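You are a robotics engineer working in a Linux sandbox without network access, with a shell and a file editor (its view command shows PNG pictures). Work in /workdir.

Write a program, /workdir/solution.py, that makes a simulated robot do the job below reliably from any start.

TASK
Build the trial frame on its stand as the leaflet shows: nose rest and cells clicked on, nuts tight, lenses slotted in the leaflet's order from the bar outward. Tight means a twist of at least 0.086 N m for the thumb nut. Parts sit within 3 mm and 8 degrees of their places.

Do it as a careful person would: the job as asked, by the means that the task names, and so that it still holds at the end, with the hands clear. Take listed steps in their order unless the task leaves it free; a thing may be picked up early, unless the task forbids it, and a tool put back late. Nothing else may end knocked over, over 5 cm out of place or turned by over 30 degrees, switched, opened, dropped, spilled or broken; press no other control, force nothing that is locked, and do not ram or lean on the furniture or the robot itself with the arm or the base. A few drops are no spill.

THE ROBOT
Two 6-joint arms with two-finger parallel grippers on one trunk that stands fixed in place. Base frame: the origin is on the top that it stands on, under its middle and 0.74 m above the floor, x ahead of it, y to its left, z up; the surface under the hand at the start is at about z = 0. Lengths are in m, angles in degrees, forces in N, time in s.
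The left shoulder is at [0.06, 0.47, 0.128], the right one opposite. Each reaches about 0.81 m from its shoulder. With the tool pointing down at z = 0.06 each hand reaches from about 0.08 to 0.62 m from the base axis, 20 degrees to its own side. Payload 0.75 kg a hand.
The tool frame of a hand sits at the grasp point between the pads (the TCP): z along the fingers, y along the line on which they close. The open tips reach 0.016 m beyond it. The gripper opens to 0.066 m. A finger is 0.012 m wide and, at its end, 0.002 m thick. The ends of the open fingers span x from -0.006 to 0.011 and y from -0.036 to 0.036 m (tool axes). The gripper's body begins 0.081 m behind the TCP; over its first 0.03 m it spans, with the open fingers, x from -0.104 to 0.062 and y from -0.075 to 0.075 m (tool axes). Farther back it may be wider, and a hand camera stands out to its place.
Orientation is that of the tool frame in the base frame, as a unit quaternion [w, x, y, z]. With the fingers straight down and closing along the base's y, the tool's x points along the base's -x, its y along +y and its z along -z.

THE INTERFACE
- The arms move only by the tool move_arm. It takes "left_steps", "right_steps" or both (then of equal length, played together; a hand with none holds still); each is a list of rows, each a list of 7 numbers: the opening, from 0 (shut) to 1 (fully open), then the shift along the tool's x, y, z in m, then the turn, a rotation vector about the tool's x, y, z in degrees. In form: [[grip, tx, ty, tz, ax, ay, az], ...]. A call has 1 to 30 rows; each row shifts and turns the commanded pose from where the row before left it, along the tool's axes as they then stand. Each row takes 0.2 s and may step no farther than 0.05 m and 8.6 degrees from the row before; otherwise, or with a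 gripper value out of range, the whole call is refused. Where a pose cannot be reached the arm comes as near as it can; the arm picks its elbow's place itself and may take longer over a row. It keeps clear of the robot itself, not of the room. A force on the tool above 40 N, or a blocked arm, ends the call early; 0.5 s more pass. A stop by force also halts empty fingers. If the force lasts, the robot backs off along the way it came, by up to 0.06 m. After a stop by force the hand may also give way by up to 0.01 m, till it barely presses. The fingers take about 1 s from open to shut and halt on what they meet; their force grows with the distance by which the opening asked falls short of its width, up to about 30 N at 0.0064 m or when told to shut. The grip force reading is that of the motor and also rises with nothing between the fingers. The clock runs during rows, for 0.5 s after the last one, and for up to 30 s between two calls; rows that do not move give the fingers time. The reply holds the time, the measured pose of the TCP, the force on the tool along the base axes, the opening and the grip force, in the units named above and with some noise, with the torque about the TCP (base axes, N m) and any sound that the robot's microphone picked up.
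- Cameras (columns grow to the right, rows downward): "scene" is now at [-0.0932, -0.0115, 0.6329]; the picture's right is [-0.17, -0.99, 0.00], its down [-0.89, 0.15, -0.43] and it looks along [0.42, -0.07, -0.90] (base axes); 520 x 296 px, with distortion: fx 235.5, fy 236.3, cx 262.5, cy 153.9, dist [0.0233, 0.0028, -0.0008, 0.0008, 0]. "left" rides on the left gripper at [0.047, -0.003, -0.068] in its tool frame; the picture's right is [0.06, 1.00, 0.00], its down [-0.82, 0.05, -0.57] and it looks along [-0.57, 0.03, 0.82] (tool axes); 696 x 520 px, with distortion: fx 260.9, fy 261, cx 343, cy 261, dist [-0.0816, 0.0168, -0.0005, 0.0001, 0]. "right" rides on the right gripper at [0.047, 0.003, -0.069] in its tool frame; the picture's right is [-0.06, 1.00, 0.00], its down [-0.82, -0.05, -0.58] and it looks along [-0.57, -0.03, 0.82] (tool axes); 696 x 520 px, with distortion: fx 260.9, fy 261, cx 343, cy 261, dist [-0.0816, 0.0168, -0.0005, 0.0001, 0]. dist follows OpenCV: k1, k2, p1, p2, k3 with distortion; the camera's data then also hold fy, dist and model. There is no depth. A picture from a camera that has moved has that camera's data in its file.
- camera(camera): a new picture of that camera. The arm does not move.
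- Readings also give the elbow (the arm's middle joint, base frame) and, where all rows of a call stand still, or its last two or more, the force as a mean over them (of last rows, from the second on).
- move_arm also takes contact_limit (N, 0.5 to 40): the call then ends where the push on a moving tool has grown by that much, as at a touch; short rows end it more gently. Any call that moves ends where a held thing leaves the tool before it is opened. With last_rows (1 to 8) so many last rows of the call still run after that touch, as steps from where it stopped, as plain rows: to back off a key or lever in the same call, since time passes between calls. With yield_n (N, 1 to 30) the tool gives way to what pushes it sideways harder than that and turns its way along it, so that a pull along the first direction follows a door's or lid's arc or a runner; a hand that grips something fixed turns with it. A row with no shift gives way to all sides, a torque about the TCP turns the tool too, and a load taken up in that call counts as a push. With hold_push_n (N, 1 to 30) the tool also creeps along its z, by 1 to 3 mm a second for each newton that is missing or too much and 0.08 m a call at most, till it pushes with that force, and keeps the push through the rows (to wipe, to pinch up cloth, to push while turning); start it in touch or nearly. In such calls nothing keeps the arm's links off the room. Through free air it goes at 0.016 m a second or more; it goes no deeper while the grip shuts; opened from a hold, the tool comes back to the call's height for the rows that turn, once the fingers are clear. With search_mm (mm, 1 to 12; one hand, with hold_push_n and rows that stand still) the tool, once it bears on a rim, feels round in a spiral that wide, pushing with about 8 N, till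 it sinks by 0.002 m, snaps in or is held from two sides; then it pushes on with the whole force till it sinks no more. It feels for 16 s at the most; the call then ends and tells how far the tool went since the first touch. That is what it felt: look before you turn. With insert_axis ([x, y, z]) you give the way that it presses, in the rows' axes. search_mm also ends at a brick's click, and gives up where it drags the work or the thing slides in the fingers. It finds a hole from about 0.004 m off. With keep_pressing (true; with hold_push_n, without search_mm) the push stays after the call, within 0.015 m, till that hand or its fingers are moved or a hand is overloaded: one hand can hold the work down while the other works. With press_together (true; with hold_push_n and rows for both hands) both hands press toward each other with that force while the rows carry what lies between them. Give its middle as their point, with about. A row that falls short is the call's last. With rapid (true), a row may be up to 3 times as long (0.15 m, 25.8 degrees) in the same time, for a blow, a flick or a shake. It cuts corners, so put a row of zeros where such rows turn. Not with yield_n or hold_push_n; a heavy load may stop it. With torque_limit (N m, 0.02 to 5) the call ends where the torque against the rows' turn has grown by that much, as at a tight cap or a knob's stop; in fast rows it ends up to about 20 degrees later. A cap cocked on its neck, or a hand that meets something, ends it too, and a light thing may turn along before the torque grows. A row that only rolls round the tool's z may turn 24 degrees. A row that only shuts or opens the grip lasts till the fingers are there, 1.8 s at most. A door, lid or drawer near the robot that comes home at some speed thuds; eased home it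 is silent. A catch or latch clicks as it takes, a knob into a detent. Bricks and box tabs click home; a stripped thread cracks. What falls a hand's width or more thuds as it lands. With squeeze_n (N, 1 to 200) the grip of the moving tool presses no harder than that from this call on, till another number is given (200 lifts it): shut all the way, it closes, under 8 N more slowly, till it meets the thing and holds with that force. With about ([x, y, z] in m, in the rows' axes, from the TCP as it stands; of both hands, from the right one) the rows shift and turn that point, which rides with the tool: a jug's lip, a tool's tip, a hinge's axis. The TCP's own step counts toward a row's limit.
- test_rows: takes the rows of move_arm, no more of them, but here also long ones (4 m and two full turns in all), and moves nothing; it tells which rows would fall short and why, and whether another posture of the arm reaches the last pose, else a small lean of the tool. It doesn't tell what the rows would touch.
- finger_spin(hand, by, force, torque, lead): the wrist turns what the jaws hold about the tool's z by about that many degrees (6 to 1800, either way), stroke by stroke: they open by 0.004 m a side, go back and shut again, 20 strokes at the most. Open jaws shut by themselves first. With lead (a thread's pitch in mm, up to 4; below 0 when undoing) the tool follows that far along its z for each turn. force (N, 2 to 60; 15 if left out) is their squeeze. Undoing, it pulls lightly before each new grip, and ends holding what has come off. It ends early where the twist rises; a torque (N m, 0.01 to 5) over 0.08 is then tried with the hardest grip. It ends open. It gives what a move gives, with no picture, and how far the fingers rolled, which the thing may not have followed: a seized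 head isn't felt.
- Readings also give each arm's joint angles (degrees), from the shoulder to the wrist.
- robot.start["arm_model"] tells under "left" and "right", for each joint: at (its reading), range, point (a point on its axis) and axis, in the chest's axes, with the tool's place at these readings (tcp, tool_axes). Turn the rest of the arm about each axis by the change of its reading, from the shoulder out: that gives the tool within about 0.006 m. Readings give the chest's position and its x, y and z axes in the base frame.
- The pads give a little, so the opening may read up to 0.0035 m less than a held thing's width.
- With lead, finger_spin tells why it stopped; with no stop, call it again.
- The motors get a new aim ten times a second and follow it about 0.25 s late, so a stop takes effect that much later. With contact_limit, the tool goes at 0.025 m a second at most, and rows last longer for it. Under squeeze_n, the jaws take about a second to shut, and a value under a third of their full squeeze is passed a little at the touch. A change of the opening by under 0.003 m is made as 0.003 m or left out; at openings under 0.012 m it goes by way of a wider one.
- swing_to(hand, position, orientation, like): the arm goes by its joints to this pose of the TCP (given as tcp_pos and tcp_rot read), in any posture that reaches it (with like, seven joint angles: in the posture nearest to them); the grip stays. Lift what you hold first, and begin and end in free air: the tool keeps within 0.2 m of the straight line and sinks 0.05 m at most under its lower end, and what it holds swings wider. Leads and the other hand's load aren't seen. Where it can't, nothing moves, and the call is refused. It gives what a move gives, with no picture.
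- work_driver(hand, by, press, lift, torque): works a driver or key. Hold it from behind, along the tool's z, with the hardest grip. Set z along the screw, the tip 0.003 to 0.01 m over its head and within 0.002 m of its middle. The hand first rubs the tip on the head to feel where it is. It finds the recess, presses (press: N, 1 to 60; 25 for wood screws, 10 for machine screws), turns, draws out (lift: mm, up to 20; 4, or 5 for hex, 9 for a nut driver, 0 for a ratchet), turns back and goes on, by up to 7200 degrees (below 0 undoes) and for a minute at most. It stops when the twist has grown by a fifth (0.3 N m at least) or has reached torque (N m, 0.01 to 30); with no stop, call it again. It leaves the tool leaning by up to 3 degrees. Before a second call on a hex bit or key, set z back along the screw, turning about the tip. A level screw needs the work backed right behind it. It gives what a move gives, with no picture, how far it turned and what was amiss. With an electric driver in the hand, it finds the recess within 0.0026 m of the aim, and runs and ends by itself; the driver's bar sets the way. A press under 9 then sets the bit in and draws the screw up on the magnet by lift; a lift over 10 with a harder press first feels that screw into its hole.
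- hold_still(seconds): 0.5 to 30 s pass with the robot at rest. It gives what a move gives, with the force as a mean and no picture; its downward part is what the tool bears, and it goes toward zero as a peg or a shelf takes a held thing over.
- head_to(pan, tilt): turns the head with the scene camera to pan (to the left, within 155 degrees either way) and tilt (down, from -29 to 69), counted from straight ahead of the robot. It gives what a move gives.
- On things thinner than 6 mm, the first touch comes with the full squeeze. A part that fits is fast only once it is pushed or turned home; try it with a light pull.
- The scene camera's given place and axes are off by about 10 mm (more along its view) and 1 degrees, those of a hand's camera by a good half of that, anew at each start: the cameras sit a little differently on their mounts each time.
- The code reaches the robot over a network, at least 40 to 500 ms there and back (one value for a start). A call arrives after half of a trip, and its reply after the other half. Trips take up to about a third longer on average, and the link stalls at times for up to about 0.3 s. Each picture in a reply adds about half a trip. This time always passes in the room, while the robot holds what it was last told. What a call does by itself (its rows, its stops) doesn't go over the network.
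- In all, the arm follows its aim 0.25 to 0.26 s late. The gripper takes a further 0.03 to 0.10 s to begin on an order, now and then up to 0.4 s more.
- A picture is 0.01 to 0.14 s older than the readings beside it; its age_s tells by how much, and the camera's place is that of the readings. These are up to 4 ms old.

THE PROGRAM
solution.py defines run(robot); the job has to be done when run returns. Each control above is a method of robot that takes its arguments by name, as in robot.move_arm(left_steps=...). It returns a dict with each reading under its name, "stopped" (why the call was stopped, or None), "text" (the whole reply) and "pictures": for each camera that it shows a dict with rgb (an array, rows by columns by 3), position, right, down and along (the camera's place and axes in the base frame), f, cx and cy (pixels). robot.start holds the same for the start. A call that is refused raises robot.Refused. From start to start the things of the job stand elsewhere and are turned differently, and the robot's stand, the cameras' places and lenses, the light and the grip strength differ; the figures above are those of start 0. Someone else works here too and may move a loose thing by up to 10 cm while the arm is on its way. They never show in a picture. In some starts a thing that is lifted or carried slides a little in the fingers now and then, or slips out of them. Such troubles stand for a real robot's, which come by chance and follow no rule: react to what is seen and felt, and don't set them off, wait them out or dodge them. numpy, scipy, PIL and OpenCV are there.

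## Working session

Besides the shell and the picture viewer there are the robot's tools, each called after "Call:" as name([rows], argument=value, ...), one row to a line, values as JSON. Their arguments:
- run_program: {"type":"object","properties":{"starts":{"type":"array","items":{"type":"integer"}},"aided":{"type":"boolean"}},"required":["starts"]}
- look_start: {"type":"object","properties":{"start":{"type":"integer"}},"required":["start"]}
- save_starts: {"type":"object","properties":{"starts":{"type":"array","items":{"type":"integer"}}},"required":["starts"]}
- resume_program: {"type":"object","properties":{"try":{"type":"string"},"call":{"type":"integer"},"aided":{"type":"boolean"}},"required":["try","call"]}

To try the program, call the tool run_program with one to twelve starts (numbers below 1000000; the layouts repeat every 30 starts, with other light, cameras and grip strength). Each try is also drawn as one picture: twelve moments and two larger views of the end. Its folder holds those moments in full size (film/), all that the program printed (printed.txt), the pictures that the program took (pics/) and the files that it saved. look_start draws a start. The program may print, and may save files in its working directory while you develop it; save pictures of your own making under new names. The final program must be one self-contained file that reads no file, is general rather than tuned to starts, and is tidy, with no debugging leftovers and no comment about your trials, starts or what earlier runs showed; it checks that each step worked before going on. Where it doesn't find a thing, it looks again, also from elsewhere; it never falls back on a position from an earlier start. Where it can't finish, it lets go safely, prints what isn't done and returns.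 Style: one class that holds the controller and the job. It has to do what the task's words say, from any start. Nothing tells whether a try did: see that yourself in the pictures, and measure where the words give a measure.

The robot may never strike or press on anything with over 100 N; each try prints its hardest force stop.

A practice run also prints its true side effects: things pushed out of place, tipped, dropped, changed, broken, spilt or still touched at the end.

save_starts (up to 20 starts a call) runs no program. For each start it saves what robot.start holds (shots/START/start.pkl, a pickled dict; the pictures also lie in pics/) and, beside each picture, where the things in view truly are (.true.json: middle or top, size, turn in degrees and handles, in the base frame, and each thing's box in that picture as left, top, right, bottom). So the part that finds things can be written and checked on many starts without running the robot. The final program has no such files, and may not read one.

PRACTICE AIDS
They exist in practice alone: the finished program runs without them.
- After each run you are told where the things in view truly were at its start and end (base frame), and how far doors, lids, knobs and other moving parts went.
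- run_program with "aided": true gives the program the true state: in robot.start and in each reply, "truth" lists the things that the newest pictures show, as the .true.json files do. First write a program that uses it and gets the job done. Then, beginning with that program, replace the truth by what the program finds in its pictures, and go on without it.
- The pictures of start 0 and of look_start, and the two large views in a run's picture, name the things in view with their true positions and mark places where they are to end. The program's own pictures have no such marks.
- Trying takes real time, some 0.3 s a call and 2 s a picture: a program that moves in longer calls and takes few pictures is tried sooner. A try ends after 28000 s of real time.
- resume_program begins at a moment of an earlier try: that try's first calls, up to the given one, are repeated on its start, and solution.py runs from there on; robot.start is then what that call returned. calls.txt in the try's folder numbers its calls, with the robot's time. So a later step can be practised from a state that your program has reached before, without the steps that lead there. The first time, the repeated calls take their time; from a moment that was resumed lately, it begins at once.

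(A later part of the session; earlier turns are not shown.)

View /workdir/my/b.png

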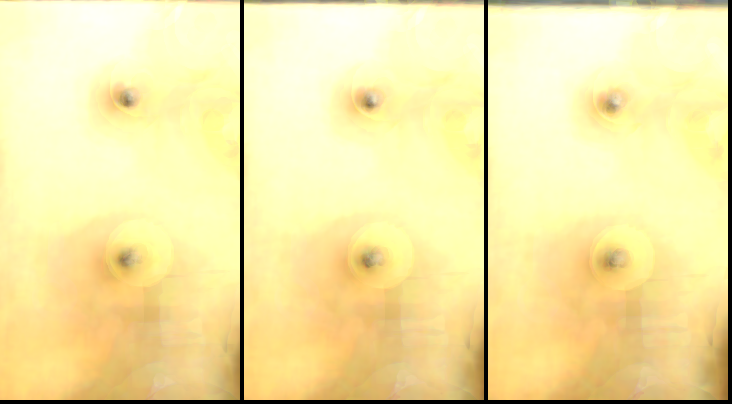

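```bash
cd /workdir && wc -l src/*.py && cat src/a_geom.py src/b_models.py
```

```text
  226 src/a_geom.py
  103 src/b_models.py
  328 src/c_vision.py
  175 src/d_arms.py
   29 src/e_things.py
  217 src/f_control.py
  152 src/g_look.py
   92 src/h_travel.py
 1322 total
import functools
import heapq
import itertools
import math
from types import SimpleNamespace

import cv2
import numpy as np
from scipy.spatial import ConvexHull
from scipy.spatial.transform import Rotation

# ---------------------------------------------------------------------------
# Rigid motions. Lengths are in millimetres and angles in degrees throughout.
# ---------------------------------------------------------------------------

EX, EY, EZ = np.eye(3)
RAD = math.pi / 180


def unit(v):
    v = np.asarray(v, float)
    return v / np.maximum(np.linalg.norm(v, axis=-1, keepdims=True), 1e-12)


def rot(v):
    """Rotation matrix of a rotation vector."""
    return cv2.Rodrigues(np.asarray(v, float) * RAD)[0]


def rotvec(matrix):
    return Rotation.from_matrix(matrix[:3, :3]).as_rotvec(degrees=True)


def pose(p=(0, 0, 0), turn=(0, 0, 0)):
    """4 x 4 pose from a position and a rotation vector or matrix."""
    out = np.eye(4)
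    out[:3, :3] = rot(turn) if np.ndim(turn) == 1 else turn
    out[:3, 3] = p
    return out


def inv(a):
    return pose(-a[:3, :3].T @ a[:3, 3], a[:3, :3].T)


def carry(a, points):
    return np.asarray(points, float) @ a[:3, :3].T + a[:3, 3]


def twist(a):
    """Shift and rotation vector of a pose, as six numbers."""
    return np.r_[a[:3, 3], rotvec(a)]


def nudge(a, step):
    """A pose shifted and turned about its own origin, along the outer axes."""
    return pose(a[:3, 3] + step[:3], rot(step[3:]) @ a[:3, :3])


def stepped(a, step):
    """A pose shifted and turned along its own axes."""
    return a @ pose(step[:3], step[3:])


def gap(a, b):
    """The step that nudges pose b onto pose a."""
    return np.r_[a[:3, 3] - b[:3, 3], rotvec(a[:3, :3] @ b[:3, :3].T)]


def adjoint(a):
    """Carries a small motion (shift, turn) from the frame a into the frame that a is given in."""
    out = np.zeros((6, 6))
    out[:3, :3] = out[3:, 3:] = a[:3, :3]
    x, y, z = a[:3, 3] * RAD
    out[:3, 3:] = np.array([[0, -z, y], [z, 0, -x], [-y, x, 0]]) @ a[:3, :3]
    return out


def scatter(frame, spread):
    """Covariance of small motions that have these spreads along and about the axes of a frame."""
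    moves = adjoint(frame) * spread
    return moves @ moves.T


def lifted(a, dz):
    return pose((0, 0, dz)) @ a


def yaw_of(a):
    return math.degrees(math.atan2(a[1, 0], a[0, 0]))


def angle_between(a, b):
    return math.degrees(math.acos(np.clip(unit(a) @ unit(b), -1, 1)))


def wrap(angle):
    return (angle + 180) % 360 - 180


# ---------------------------------------------------------------------------
# Shapes: unions of convex solids, with sample points along their edges.
# ---------------------------------------------------------------------------

def box(x, y, z):
    return np.array(list(itertools.product(x, y, z)), float)


def prism(outline, span, axis=2):
    """Convex outline drawn out along an axis; the outline keeps the other axes' order."""
    return np.vstack([np.insert(np.asarray(outline, float), axis, s, axis=1) for s in span])


def circle(radius, centre=(0, 0), count=24):
    a = np.arange(count) * 2 * math.pi / count
    return np.c_[np.cos(a), np.sin(a)] * radius + centre


def ring(inner, outer, span, axis=2, centre=(0, 0), count=24):
    a, b = circle(inner, centre, count), circle(outer, centre, count)
    return [prism([a[i - 1], a[i], b[i], b[i - 1]], span, axis) for i in range(count)]


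def plate(half_x, half_y, radius, height):
    corners = box((radius - half_x, half_x - radius), (radius - half_y, half_y - radius), (0,))
    return prism(np.vstack([circle(radius, c[:2], 16) for c in corners]), (0, height))


def mirrored(solids, axis=0):
    flip = np.ones(3)
    flip[axis] = -1
    return list(solids) + [s * flip for s in solids]


def make_shape(parts):
    """A rigid thing made of convex solids, given as {material: [corner points, ...]}."""
    solids = [s for group in parts.values() for s in group]
    hulls = [ConvexHull(s) for s in solids]
    faces = [np.unique(h.equations.round(6) + 0.0, axis=0) for h in hulls]
    planes = np.zeros((len(faces), max(map(len, faces)), 4))
    planes[:, :, 3] = -1e6
    for k, f in enumerate(faces):
        planes[k, :len(f)] = f
    corners = np.vstack(solids)
    middle = (corners.min(0) + corners.max(0)) / 2
    shape = SimpleNamespace(
        solids=solids, planes=planes, middle=middle, radius=np.linalg.norm(corners - middle, axis=1).max(),
        low=np.array([s.min(0) for s in solids]), high=np.array([s.max(0) for s in solids]),
        hull=corners[ConvexHull(corners).vertices])
    sample_edges(shape, hulls, [m for m, group in parts.items() for _ in group])
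    shape.cloud = shape.point[np.unique((shape.point / 1.5).round(), axis=0, return_index=True)[1]]
    return shape


def sample_edges(shape, hulls, materials, spacing=0.8):
    """Give a shape points along its open edges, each with its tangent and its two faces' normals."""
    rows = []
    for hull, material in zip(hulls, materials):
        for f, (corners, others) in enumerate(zip(hull.simplices, hull.neighbors)):
            for k, g in enumerate(others):
                n1, n2 = hull.equations[f, :3], hull.equations[g, :3]
                if g < f or n1 @ n2 > 0.9999:
                    continue
                a, b = hull.points[np.delete(corners, k)]
                length = np.linalg.norm(b - a)
                count = max(1, round(length / spacing))
                same = np.r_[(b - a) / length, n1, n2, length / count, MATERIALS.index(material)]
                rows.append(np.c_[a + np.outer(np.arange(count) + 0.5, b - a) / count, np.tile(same, (count, 1))])
    point, tangent, n1, n2, rest = np.hsplit(np.vstack(rows), (3, 6, 9, 12))
    cosine = np.sum(n1 * n2, 1, keepdims=True)
    # Directions that lead away from the edge along each of its two faces.
    t1, t2 = unit(n1 * cosine - n2), unit(n2 * cosine - n1)
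    open1 = depth_in(shape, point + 0.03 * n1 + 0.15 * t1) <= 0
    open2 = depth_in(shape, point + 0.03 * n2 + 0.15 * t2) <= 0
    crease = (depth_in(shape, point + 0.1 * (n1 + n2)) > 0) & (open1 ^ open2)
    keep = (open1 & open2) | crease
    n1 = np.where((crease & open2)[:, None], n2, n1)
    n2 = np.where(crease[:, None], n1, n2)
    shape.point, shape.tangent, shape.n1, shape.n2 = point[keep], tangent[keep], n1[keep], n2[keep]
    shape.inward, shape.smooth = unit(t1 + t2)[keep], (~crease & (cosine[:, 0] > 0.9))[keep]
    shape.length, shape.material = rest[keep, 0], rest[keep, 1].astype(int)
    shape.rank = np.arange(keep.sum()) * 0.6180339887 % 1


def depth_in(shape, points, reach=0.0):
    """How far each point is inside a shape (negative outside, down to -reach)."""
    out = np.full(len(points), -reach - 1e-6)
    near = np.flatnonzero(np.all((points > shape.low.min(0) - reach) & (points < shape.high.max(0) + reach), 1))
    p = points[near, None]
    i, k = np.nonzero(np.all((p > shape.low - reach) & (p < shape.high + reach), 2))
    planes = shape.planes[k]
    inside = -(np.einsum('nfk,nk->nf', planes[:, :, :3], points[near[i]]) + planes[:, :, 3]).max(1)
    np.maximum.at(out, near[i], inside)
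    return out


def hidden_by(shape, eye, points):
    """Which of the points a shape hides from the eye."""
    hidden = np.zeros(len(points), bool)
    far = np.linalg.norm(points - eye, axis=1)
    ray = (points - eye) / far[:, None]
    centre = (shape.low + shape.high) / 2 - eye
    radius = np.linalg.norm(shape.high - shape.low, axis=1) / 2
    along = ray @ centre.T
    i, k = np.nonzero((np.sum(centre ** 2, 1) - along ** 2 < radius ** 2) & (along - radius < far[:, None]))
    slope = np.einsum('nfk,nk->nf', shape.planes[k, :, :3], ray[i])
    slope[np.abs(slope) < 1e-9] = 1e-9
    cross = -(shape.planes @ np.r_[eye, 1] + 0.05)[k] / slope
    enter = np.where(slope < 0, cross, 0).max(1)
    leave = np.where(slope > 0, cross, np.inf).min(1)
    hidden[i[(enter < leave) & (enter < far[i] - 0.3)]] = True
    return hidden


def resting_pose(shape, up):
    """The pose of a shape that lies on the level z = 0 with one of its directions up, over the origin."""
    axis = np.cross(up, EZ)
    turn = rot((unit(axis) if axis.any() else EX) * angle_between(up, EZ))
    lowest = ((shape.hull - shape.middle) @ turn.T)[:, 2].min()
    return pose((0, 0, -lowest), turn) @ pose(-shape.middle)


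MATERIALS = ['steel', 'teal', 'wood', 'dark', 'orange', 'brass', 'pale',
             'red', 'blue', 'yellow', 'green', 'white', 'black']


# ---------------------------------------------------------------------------
# The things of the job. In each, x runs along the bar, z is up and the front
# is toward -y, as they stand in the finished frame.
# ---------------------------------------------------------------------------

PLATE_TOP = 8


def moved(solids, by):
    return [s + np.array(by, float) for s in solids]


def wall(span, foot, top, heights, axis=0):
    """A wall drawn out along an axis that narrows from its foot to its top."""
    low, knee, high = heights
    return prism([(foot[0], low), (foot[1], low), (foot[1], knee), (top[1], high),
                  (top[0], high), (foot[0], knee)], span, axis)


def stand_solids():
    side = wall((60.3, 78.3), (5.5, 8.4), (6.6, 8.4), (64, 70, 72))
    front = [box((60.3, 81.6), (-8.4, 8.4), (8, 64)), *mirrored([side], 1),
             wall((-8.4, 8.4), (78.7, 81.6), (79.7, 81.6), (64, 70, 72), 1)]
    rear = [box((-7.8, 7.8), (-4.9, 4.9), (8, 76.3)),
            *mirrored([wall((-4.9, 4.9), (5.2, 7.8), (6.1, 7.8), (76.3, 80.5, 82.3), 1)])]
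    return {'teal': [plate(91.7, 79.7, 9.8, 8)]
            + mirrored(moved(front, (0, -30, 0)) + moved(rear, (70, 50, 0)))}


def parts_board_solids():
    posts = [box((48.2, 61.8), (y - 4.7, y + 4.7), (8, 70)) for y in (12, 78)]
    posts.append(box((60.2, 71.8), (-76.7, -67.3), (8, 54.3)))
    rest = [box((-7.9, 7.9), (75.1, 84.9), (8, 42)), *mirrored([box((5.6, 7.9), (75.1, 84.9), (42, 48))]),
            prism(circle(5.9), (8, 43)), prism(circle(1.7, count=8), (43, 46.5))]
    return {'wood': [plate(99.8, 99.8, 7.7, 8)],
            'steel': posts + moved(rest, (-42, -65, 0)) + moved(rest, (-80, -65, 0))}


def lens_board_solids():
    holder = mirrored([box((-21.5, 21.5), (2.7, 4.9), (8, 24.2))], 1)
    holder += mirrored([box((20.3, 21.5), (-2.7, 2.7), (8, 24.2))])
    rest = [box((-4.8, 4.8), (-8.4, 8.4), (8, 20)), *mirrored([box((-4.8, 4.8), (6, 8.4), (20, 24))], 1)]
    holders = [s for x in (-62, 0, 62) for y in (-8, -68) for s in moved(holder, (x, y, 0))]
    return {'wood': [plate(99.8, 99.8, 7.7, 8)], 'steel': holders + mirrored(moved(rest, (55, 62, 0)))}


def bar_solids():
    stud = np.vstack([prism(circle(1.9, (70, 0), 16), (0, 8.8)), prism(circle(0.6, (70, 0), 16), (11,))])
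    ribs = [box((x - 0.4, x + 0.4), (-4.8, 4.8), (0, 2.2)) for x in (7.9, 21.8, 42)]
    return {'dark': [box((-77.8, 77.8), (-4.9, 4.9), (-11.8, 0))], 'steel': mirrored([stud] + ribs)}


def clip_solids(half):
    return [box((-half, half), (-8.35, 8.35), (0, 4)), *mirrored([box((-half, half), (5.5, 8.35), (-11, 0))], 1)]


def cell_solids():
    jaw = [box((19.9, 22.9), (-31.3, -9), (-45, -33.1))]
    floor = [box((-8.2, 8.2), (-31.3, -9), (-58, -55.2))]
    for y in (-8.9, -15.9, -22.9, -29.9):
        jaw.append(wall((15.5, 19.9), (y - 1.4, y + 1.4), (y - 0.2, y + 0.2), (-45, -33.5, -31.2)))
        floor.append(wall((-6.6, 6.6), (y - 1.4, y + 1.4), (y - 0.2, y + 0.2), (-55.2, -53, -50.5)))
    hoop = ring(17, 23.3, (-9, -5.7), 1, (0, -35.7)) + [box((-7.8, 7.8), (-9, -5.7), (-14.5, -9))]
    return {'steel': clip_solids(7.8) + hoop + mirrored(jaw) + floor}


def nose_rest_solids():
    pad = carry(pose((5.85, 0, -33.3), (0, -30, 0)), box((-1.3, 1.3), (6.3, 19.6), (-7.6, 7.6)))
    return {'orange': clip_solids(5.9) + [prism(circle(5.15), (4, 11.8))],
            'steel': [box((-2.9, 2.9), (6, 9.3), (-27, -8.6))], 'pale': mirrored([pad])}


def side_arm_solids():
    hook = carry(pose((0, 115.3, -9), (-46.5, 0, 0)), box((-2.85, 2.85), (-23, 23), (-3.8, 3.8)))
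    return {'steel': ring(2.8, 6.5, (0, 3), count=16) + [box((-2.4, 2.4), (5, 23.5), (0, 3))],
            'dark': [box((-4.4, 4.4), (22.6, 99), (0.2, 9.6)), hook]}


def nut_solids():
    return {'brass': ring(2.35, 7.8, (3, 12)) + ring(2.35, 5.5, (0, 3))}


def lens_solids(colour):
    return {colour: ring(13.6, 18.85, (-1.35, 1.35), 1, count=32) + [box((-6.7, 6.7), (-1.35, 1.35), (17, 40.6))]}


def finger_solids():
    """The finger on the +y side of a shut hand, in the tool's frame."""
    def piece(*outline):
        return np.array([(x, y, z) for x, z in outline for y in (
            0.111 * (16 - z) - 0.33, np.interp(z, (-42, -35.5, 16), (25.5, 21.7, 1.7)))])

    bulge = [(19.43 + 7.75 * math.cos(a * RAD), -49.63 + 7.75 * math.sin(a * RAD))
             for a in (45, 25, 5, -15, -35, -55, -72)]
    front, back = [(8.23, 16), (11.93, -1), (19.42, -35.5)], [(-1.47, 16), (-7.97, -1), (-21.1, -35.5)]
    hole = [(2.07, -1), (8.58, -35.5), (9.89, -42.4), (18.86, -51.9), (20.2, -52.6), (17.63, -54.7),
            (-18.45, -54.7), (-11.1, -35.5)]
    neck, heel, toe = (18.9, -38), (-19.5, -58.1), (18.85, -58.1)
    return [piece(*front[:2], *back[:2]), piece(*front[1:], *hole[:2]), piece(front[2], neck, *hole[1:3]),
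            piece(neck, *bulge[:4], *hole[2:4]), piece(*bulge[3:], toe, *hole[3:5]), piece(toe, *hole[4:6]),
            piece(toe, heel, *hole[5:7]), piece(*back[1:], hole[0], hole[7]),
            piece(back[2], (-26.1, -48.6), (-26.9, -52), (-26.7, -54.6), heel, *hole[6:]),
            box((-19.5, 18.85), (7.9, 25.5), (-70.15, -58.1))]
```

```bash
cd /workdir && cat src/c_vision.py
```

```text
# ---------------------------------------------------------------------------
# Pictures, and the fitting of shapes to the edges seen in them.
# ---------------------------------------------------------------------------

# Direction of each paint in the plane of log colour ratios, the leeway of that
# direction, and the least and most strength of the colour.
PAINTS = {'teal': (161, 14, 0.22, 9), 'wood': (9, 14, 0.16, 0.85), 'orange': (-7, 12, 0.6, 9),
          'brass': (16, 7, 0.72, 9), 'red': (-25, 16, 0.35, 9), 'blue': (186, 13, 0.3, 9),
          'yellow': (16, 9, 0.72, 9), 'green': (110, 38, 0.17, 9)}


def ramp(x, low, high):
    return np.clip((x - low) / (high - low), 0, 1)


def colour_ratios(image):
    r, g, b = np.moveaxis(np.log(image + 8), -1, 0)
    return r - b, g - (r + b) / 2


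def grey_level(rgb):
    """The colour that the grey bench top has in a picture."""
    pixels = cv2.resize(np.float32(rgb), None, fx=0.25, fy=0.25, interpolation=cv2.INTER_AREA).reshape(-1, 3)
    warm, green = colour_ratios(pixels)
    lit, middle = pixels.mean(1) > 60, (0.0, 0.04)
    for reach in (0.25, 0.15, 0.08):
        near = lit & (np.hypot(warm - middle[0], green - middle[1]) < reach)
        if near.sum() < 50:
            return np.full(3, 140.0)
        middle = np.median(warm[near]), np.median(green[near])
    return np.median(pixels[near], 0)


def make_view(picture, white):
    """A picture of a hand camera, with the maps that the fitting needs."""
    raw = cv2.GaussianBlur(np.float32(picture['rgb']), (0, 0), 0.6)
    image = raw * np.float32(130 / white)
    grey = image.mean(2, keepdims=True)
    vivid = grey + 1.6 * (image - grey)
    warm, green = colour_ratios(image)
    return SimpleNamespace(
        focal=np.array([picture['f'], picture.get('fy', picture['f'])]),
        centre=np.array([picture['cx'], picture['cy']]), dist=np.array(picture.get('dist', np.zeros(5)), float),
        size=np.array(image.shape[1::-1]), grey=grey[..., 0], paints={}, pose=np.eye(4),
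        slope_x=cv2.Scharr(vivid, -1, 1, 0, scale=1 / 32), slope_y=cv2.Scharr(vivid, -1, 0, 1, scale=1 / 32),
        hue=np.degrees(np.arctan2(green, warm)), strength=np.hypot(warm, green),
        glare=ramp(raw[..., 0], 238, 250) * ramp(raw[..., 1], 205, 230), clear=np.ones(raw.shape[:2], np.float32))


def paint(view, name):
    """For each pixel, how well it agrees with a material (0 to 1)."""
    if name not in view.paints:
        if name in PAINTS:
            hue, leeway, least, most = PAINTS[name]
            out = (ramp(np.abs(wrap(view.hue - hue)), 1.5 * leeway, 0.7 * leeway)
                   * ramp(view.strength, 0.6 * least, 1.2 * least) * ramp(view.strength, 1.2 * most, 0.9 * most))
        elif name in ('dark', 'black'):
            out = ramp(view.grey, 105, 65) * ramp(view.strength, 0.6, 0.35)
        elif name in ('pale', 'white'):
            out = ramp(view.grey, 50, 90) * ramp(view.strength, 0.42, 0.25)
        else:
            out = ramp(view.strength, 0.7, 0.3)
        view.paints[name] = np.float32(np.maximum(out, 0.8 * view.glare) if name in ('brass', 'steel') else out)
    return view.paints[name]


def project(view, points):
    """Pixels of points that are given in the camera's frame."""
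    z = np.maximum(points[..., 2], 5.0)
    x, y = np.clip(points[..., 0] / z, -3, 3), np.clip(points[..., 1] / z, -3, 3)
    k1, k2, p1, p2, k3 = view.dist
    r2 = x * x + y * y
    gain = 1 + r2 * (k1 + r2 * (k2 + r2 * k3))
    return np.stack([x * gain + 2 * p1 * x * y + p2 * (r2 + 2 * x * x),
                     y * gain + 2 * p2 * x * y + p1 * (r2 + 2 * y * y)], -1) * view.focal + view.centre


def pixels_of(view, points):
    """Pixels of points that are given in the room's frame."""
    return project(view, carry(inv(view.pose), points))


def sample(image, pixels):
    """Values of a map at pixels; they are zero beyond its border."""
    if pixels.size == 0:
        return np.zeros(pixels.shape[:-1] + image.shape[2:], np.float32)
    flat = np.ascontiguousarray(pixels, np.float32).reshape(-1, pixels.shape[-2], 2)
    return cv2.remap(image, flat, None, cv2.INTER_LINEAR).reshape(pixels.shape[:-1] + image.shape[2:])


def mask_out(view, solids):
    """Mark as not clear the picture's border and what convex solids (in the camera's frame) cover."""
    mask = np.ones(view.grey.shape, np.uint8)
    mask[1:-1, 1:-1] = 0
    for corners in solids:
        points = np.vstack([t * corners[:, None] + (1 - t) * corners for t in (0.25, 0.5)]).reshape(-1, 3)
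        points = points[points[:, 2] > 5]
        if len(points) > 2:
            cv2.fillConvexPoly(mask, cv2.convexHull(project(view, points).round().astype(np.int32)), 1)
    view.clear = np.float32(1 - cv2.dilate(mask, np.ones((5, 5))))


def outline(view, shape, place, others=(), step=3.0):
    """The edge points of a shape that a view should show; all places are in the camera's frame."""
    eye = inv(place)[:3, 3]
    sight = eye - shape.point
    front1, front2 = np.sum(shape.n1 * sight, 1) > 0, np.sum(shape.n2 * sight, 1) > 0
    rim = front1 ^ front2
    k = np.flatnonzero(rim | (front1 & front2 & ~shape.smooth))
    seen = carry(place, shape.point[k])
    pixel = project(view, seen)
    along = (project(view, seen + 0.1 * shape.tangent[k] @ place[:3, :3].T) - pixel) * 10
    keep = ((shape.rank[k] < np.linalg.norm(along, axis=1) * shape.length[k] / step)
            & (sample(view.clear, pixel) > 0.5) & (seen[:, 2] > 15))
    for other, where in [(shape, place), *others]:
        back = inv(where)
        keep[keep] = ~hidden_by(other, back[:3, 3], carry(back, seen[keep]))
    k, seen, pixel = k[keep], seen[keep], pixel[keep]
    normal = unit(along[keep])[:, ::-1] * (1, -1)
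    inward = project(view, seen + 0.1 * shape.inward[k] @ place[:3, :3].T) - pixel
    normal *= np.where(np.sum(normal * inward, 1) > 0, -1, 1)[:, None]
    # How the points move across their edges when the shape moves along and about its own axes.
    slope = np.stack([np.sum((project(view, seen + 0.05 * axis) - pixel) * normal, 1) * 20
                      for axis in place[:3, :3].T], 1)
    return SimpleNamespace(pixel=pixel, normal=normal, rim=rim[k], material=shape.material[k], point=shape.point[k],
                           jacobian=np.c_[slope, np.cross(shape.point[k], slope) * RAD])


def find_edges(view, line, reach, count=5):
    """Look across each point of an outline for the strongest steps; gives their offsets and weights."""
    step = 0.5 if reach < 12 else 1.0
    s = np.arange(-reach - step, reach + 1.5 * step, step)
    n = np.float32(line.normal[:, None])
    at = line.pixel[:, None] + s[None, :, None] * n
    gx, gy = sample(view.slope_x, at), sample(view.slope_y, at)
    across = np.sum((gx * n[..., :1] + gy * n[..., 1:]) ** 2, 2)
    askew = np.sum(gx ** 2 + gy ** 2, 2) - across
    size = np.sqrt(across)
    left, mid, right, at = size[:, :-2], size[:, 1:-1], size[:, 2:], at[:, 1:-1]
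    contrast = np.sqrt(np.maximum(across - 2 * askew, 0))[:, 1:-1] / (sample(view.grey, at) + 50)
    weight = contrast ** 2 / (contrast ** 2 + 0.045 ** 2) * ((mid >= left) & (mid > right))
    weight *= sample(view.clear, at) > 0.5
    for m in np.unique(line.material):
        rows = line.material == m
        inner = sample(paint(view, MATERIALS[m]), at[rows] - 1.6 * n[rows])
        outer = sample(paint(view, MATERIALS[m]), at[rows] + 1.6 * n[rows])
        weight[rows] *= 0.08 + 0.92 * np.where(line.rim[rows, None], inner, np.sqrt(inner * outer))
    offset = s[1:-1] + step * np.clip((left - right) / (2 * (left + right - 2 * mid) - 1e-6), -0.5, 0.5)
    best = np.argsort(-weight, 1)[:, :count]
    return np.take_along_axis(offset, best, 1), np.take_along_axis(weight, best, 1)


def borne_out(offset, weight, shift, blur):
    """For each edge point, how well an edge in the picture bears it out (0 to 1)."""
    return (weight * np.exp(-0.5 * ((offset - shift[..., None]) / blur) ** 2)).max(-1)


def settle(offset, weight, jacobian, x, mean, stiffness, blurs):
    """Move x till the edge points lie on the edges found; gives x and the edges' information."""
    for blur in blurs:
        miss = offset - (jacobian @ x)[:, None]
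        share = weight * np.exp(-0.5 * (miss / blur) ** 2)
        share /= (share.sum(1, keepdims=True) + 0.15) * max(1.2, blur) ** 2
        information = jacobian.T @ (jacobian * share.sum(1)[:, None])
        force = jacobian.T @ np.sum(share * miss, 1) - stiffness @ (x - mean)
        x = x + np.linalg.solve(information + stiffness, force)
    return x, information


def align(sights, shape, prior, cov, leeway=12):
    """Fit a shape to the edges in one or more views, near a pose in the room with a covariance.

    Each sight is a view with the other shapes that may hide it there. The leeway bounds the search,
    in pixels. Gives the pose, the edges' information and pull there, and the share of them that was seen.
    """
    stiffness, place, reach = np.linalg.inv(cov), prior, None
    for turn in range(7):
        lines = [outline(view, shape, inv(view.pose) @ place, others) for view, others in sights]
        jacobian = np.vstack([line.jacobian for line in lines])
        if len(jacobian) < 12:
            return SimpleNamespace(place=prior, support=0.0, count=0, reach=0)
        if reach is None:
            doubt = np.linalg.inv(stiffness + jacobian.T @ jacobian * 2 / (len(jacobian) * leeway ** 2))
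            widest = reach = np.clip(3 * np.sqrt(np.sum(jacobian @ doubt * jacobian, 1).mean()), 4, 45)
        found = [find_edges(view, line, reach) for (view, _), line in zip(sights, lines) if len(line.pixel)]
        offset, weight = (np.vstack(column) for column in zip(*found))
        mean, blurs = twist(inv(place) @ prior), np.geomspace(max(1.3, reach / 6), max(0.9, reach / 16), 6)
        starts = np.zeros((1, 6))
        if turn == 0 and reach > 5:
            starts = np.random.default_rng(0).normal(size=(int(40 * reach), 6)) @ np.linalg.cholesky(doubt).T
            starts[0] = 0
            few = slice(None, None, 1 + len(jacobian) // 120)
            scores = borne_out(offset[few], weight[few], starts @ jacobian[few].T, blurs[0]).sum(1)
            starts = starts[np.argsort(-scores)[:6]]
        fits = [settle(offset, weight, jacobian, x, mean, stiffness, blurs) for x in starts]
        scores = [borne_out(offset, weight, jacobian @ x, blurs[-1]).sum()
                  - 0.5 * (x - mean) @ stiffness @ (x - mean) for x, _ in fits]
        x, information = fits[int(np.argmax(scores))]
        place = stepped(place, x)
        if reach <= 4 and np.abs(jacobian @ x).mean() < 0.5:
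            break
        reach = max(4, reach / 3)
    seen = borne_out(offset, weight, jacobian @ x, 1.0)
    rim = np.concatenate([line.rim for line in lines])
    return SimpleNamespace(place=place, information=information, pull=stiffness @ (x - mean), lines=lines,
                           count=len(seen), seen=seen, reach=widest, prior=prior,
                           support=np.average(seen, weights=np.where(rim, 1, 0.4)))


def level_grid(xs, ys, z):
    return np.stack(np.broadcast_arrays(xs[None, :], ys[:, None], z), -1)


def peaks(score, count, apart):
    """Rows and columns of the highest spots of a map that lie some way apart."""
    top = score >= cv2.dilate(score, np.ones((2 * apart + 1,) * 2, np.uint8))
    rows, columns = np.nonzero(top & (score > 0))
    best = np.argsort(-score[rows, columns])[:count]
    return list(zip(rows[best], columns[best]))


def plate_spots(view, material, half, count):
    """Poses at which a flat rectangle of a material may lie on the bench."""
    cell = 4.0
    xs, ys = np.arange(-20, 620, cell), np.arange(-520, 520, cell)
    pixels = pixels_of(view, level_grid(xs, ys, 8))
    clear = sample(view.clear, pixels)
    evidence = sample(paint(view, material), pixels) * clear
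    near = np.arange(-42, 43) * cell
    yaws = np.arange(0, 90 if half[0] == half[1] else 180, 5)
    scores = []
    for yaw in yaws:
        out = (np.abs(level_grid(near, near, 0) @ rot((0, 0, yaw)))[..., :2] - half).max(-1)
        inside, around = np.float32(out < 0), np.float32((out > 2) & (out < 18))
        scores.append(cv2.filter2D(evidence - 0.35 * clear, -1, inside, borderType=cv2.BORDER_CONSTANT)
                      - 1.5 * cv2.filter2D(evidence, -1, around, borderType=cv2.BORDER_CONSTANT))
    score = np.max(scores, 0) * np.float32(cell ** 2 / (4 * half[0] * half[1])) - np.float32(0.12)
    return [pose((xs[c], ys[r], 0), (0, 0, yaws[np.argmax([s[r, c] for s in scores])]))
            for r, c in peaks(score, count, 25)]


def upright_support(fit):
    """The share of a plate's posts and holders that a fit bears out."""
    upright = np.concatenate([line.point[:, 2] > 12 for line in fit.lines])
    return fit.seen[upright].sum() / (upright.sum() + 20)


def edge_maps(view, known):
    """How strong the edges of a view are in eight directions, apart from those along known outlines."""
    mask = np.zeros(view.grey.shape, np.uint8)
    for line in known:
        mask[tuple(line.pixel.round().astype(int).T[::-1])] = 1
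    fresh = view.clear * (1 - 0.8 * cv2.dilate(mask, np.ones((3, 3))))
    xx, xy, yy = (np.sum(a * b, 2) / (view.grey + 50) ** 2 for a, b in (
        (view.slope_x, view.slope_x), (view.slope_x, view.slope_y), (view.slope_y, view.slope_y)))
    maps = []
    for k in range(8):
        c, s = math.cos(k * math.pi / 8), math.sin(k * math.pi / 8)
        contrast = np.maximum(5 * (c * c * xx + 2 * c * s * xy + s * s * yy) - 4 * (xx + yy), 0)
        maps.append(cv2.GaussianBlur(np.float32(contrast / (contrast + 0.06 ** 2) * fresh), (0, 0), 1.0))
    return maps


def top_outline(shape, rest, count):
    """Some of the level edges that a resting shape shows from above: points, inward directions, materials."""
    point, tangent, inward = carry(rest, shape.point), *(v @ rest[:3, :3].T for v in (shape.tangent, shape.inward))
    up1, up2 = shape.n1 @ rest[2, :3] > 0.05, shape.n2 @ rest[2, :3] > 0.05
    k = np.flatnonzero((up1 ^ up2) & (np.abs(tangent[:, 2]) < 0.6))
    k = k[~hidden_by(shape, carry(inv(rest), 3000 * EZ), shape.point[k])]
    k = k[np.argsort(shape.rank[k] / shape.length[k])[:count]]
    across = unit(np.cross(tangent[k], EZ))
    return point[k], across * np.where(np.sum(across * inward[k], 1) < 0, -1, 1)[:, None], shape.material[k]


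def sweep(views, edges, shape, rests, low, high, count):
    """The likeliest poses of a shape that lies on the bench or on a plate, between two corners."""
    cell, layer = 2.0, 4.0
    pad = int(shape.radius / cell) + 3
    xs, ys = (np.arange(a - pad * cell, b + pad * cell, cell) for a, b in zip(low, high))
    middle = np.r_[(low + high) / 2, 0]

    @functools.cache
    def seen_from(level):
        pixels = [pixels_of(view, level_grid(xs, ys, level * layer)) for view in views]
        return pixels, 255 / np.maximum(sum(sample(view.clear, p) for view, p in zip(views, pixels)), 1)

    @functools.cache
    def evidence(level, channel):
        (pixels, scale), total = seen_from(level), 0
        for view, maps, p in zip(views, edges, pixels):
            if isinstance(channel, str):
                total += sample(paint(view, channel) * view.clear, p)
            else:
                dx, dy = np.diff(pixels_of(view, [middle, middle + rot((0, 0, 22.5 * channel)) @ EY]), axis=0)[0]
                total += sample(maps[round(math.atan2(dx, -dy) * 8 / math.pi) % 8], p)
        return np.uint16(total * scale)

    def mean_over(points, channels):
        total = np.zeros((len(ys) - 2 * pad, len(xs) - 2 * pad), np.uint16)
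        for (x, y, level), channel in zip((points / (cell, cell, layer)).round().astype(int).tolist(), channels):
            total += evidence(level, channel)[pad + y:y - pad, pad + x:x - pad]
        return total * np.float32(1 / 255 / len(points))

    found = []
    for rest in rests:
        point, inward, material = top_outline(shape, rest, 70)
        for yaw, level in itertools.product(np.linspace(0, 360, int(1.3 * shape.radius), False), (0, PLATE_TOP)):
            turn = turn_z(yaw, (0, 0, level))
            at, towards = carry(turn, point), inward @ turn[:3, :3].T
            channels = np.round(np.arctan2(towards[:, 1], towards[:, 0]) * 8 / math.pi).astype(int) % 8
            score = (mean_over(at, channels.tolist())
                     * mean_over((at + 1.5 * towards)[::3], [MATERIALS[m] for m in material[::3]]))
            found += [(score[r, c], pose((xs[c + pad], ys[r + pad], 0)) @ turn @ rest) for r, c in peaks(score, 3, 5)]
    best = []
    for _, place in sorted(found, key=lambda f: -f[0]):
        near = [b for b in best if np.linalg.norm(carry(b, shape.middle) - carry(place, shape.middle)) < 12]
        if len(near) < 6 and all(np.linalg.norm(gap(b, place)[3:]) > 25 for b in near):
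            best.append(place)
        if len(best) == count:
            break
    return best


def merit(fit):
    """A fit's support, marked down where it rests on few edges."""
    return fit.support * fit.count / (fit.count + 15)
```

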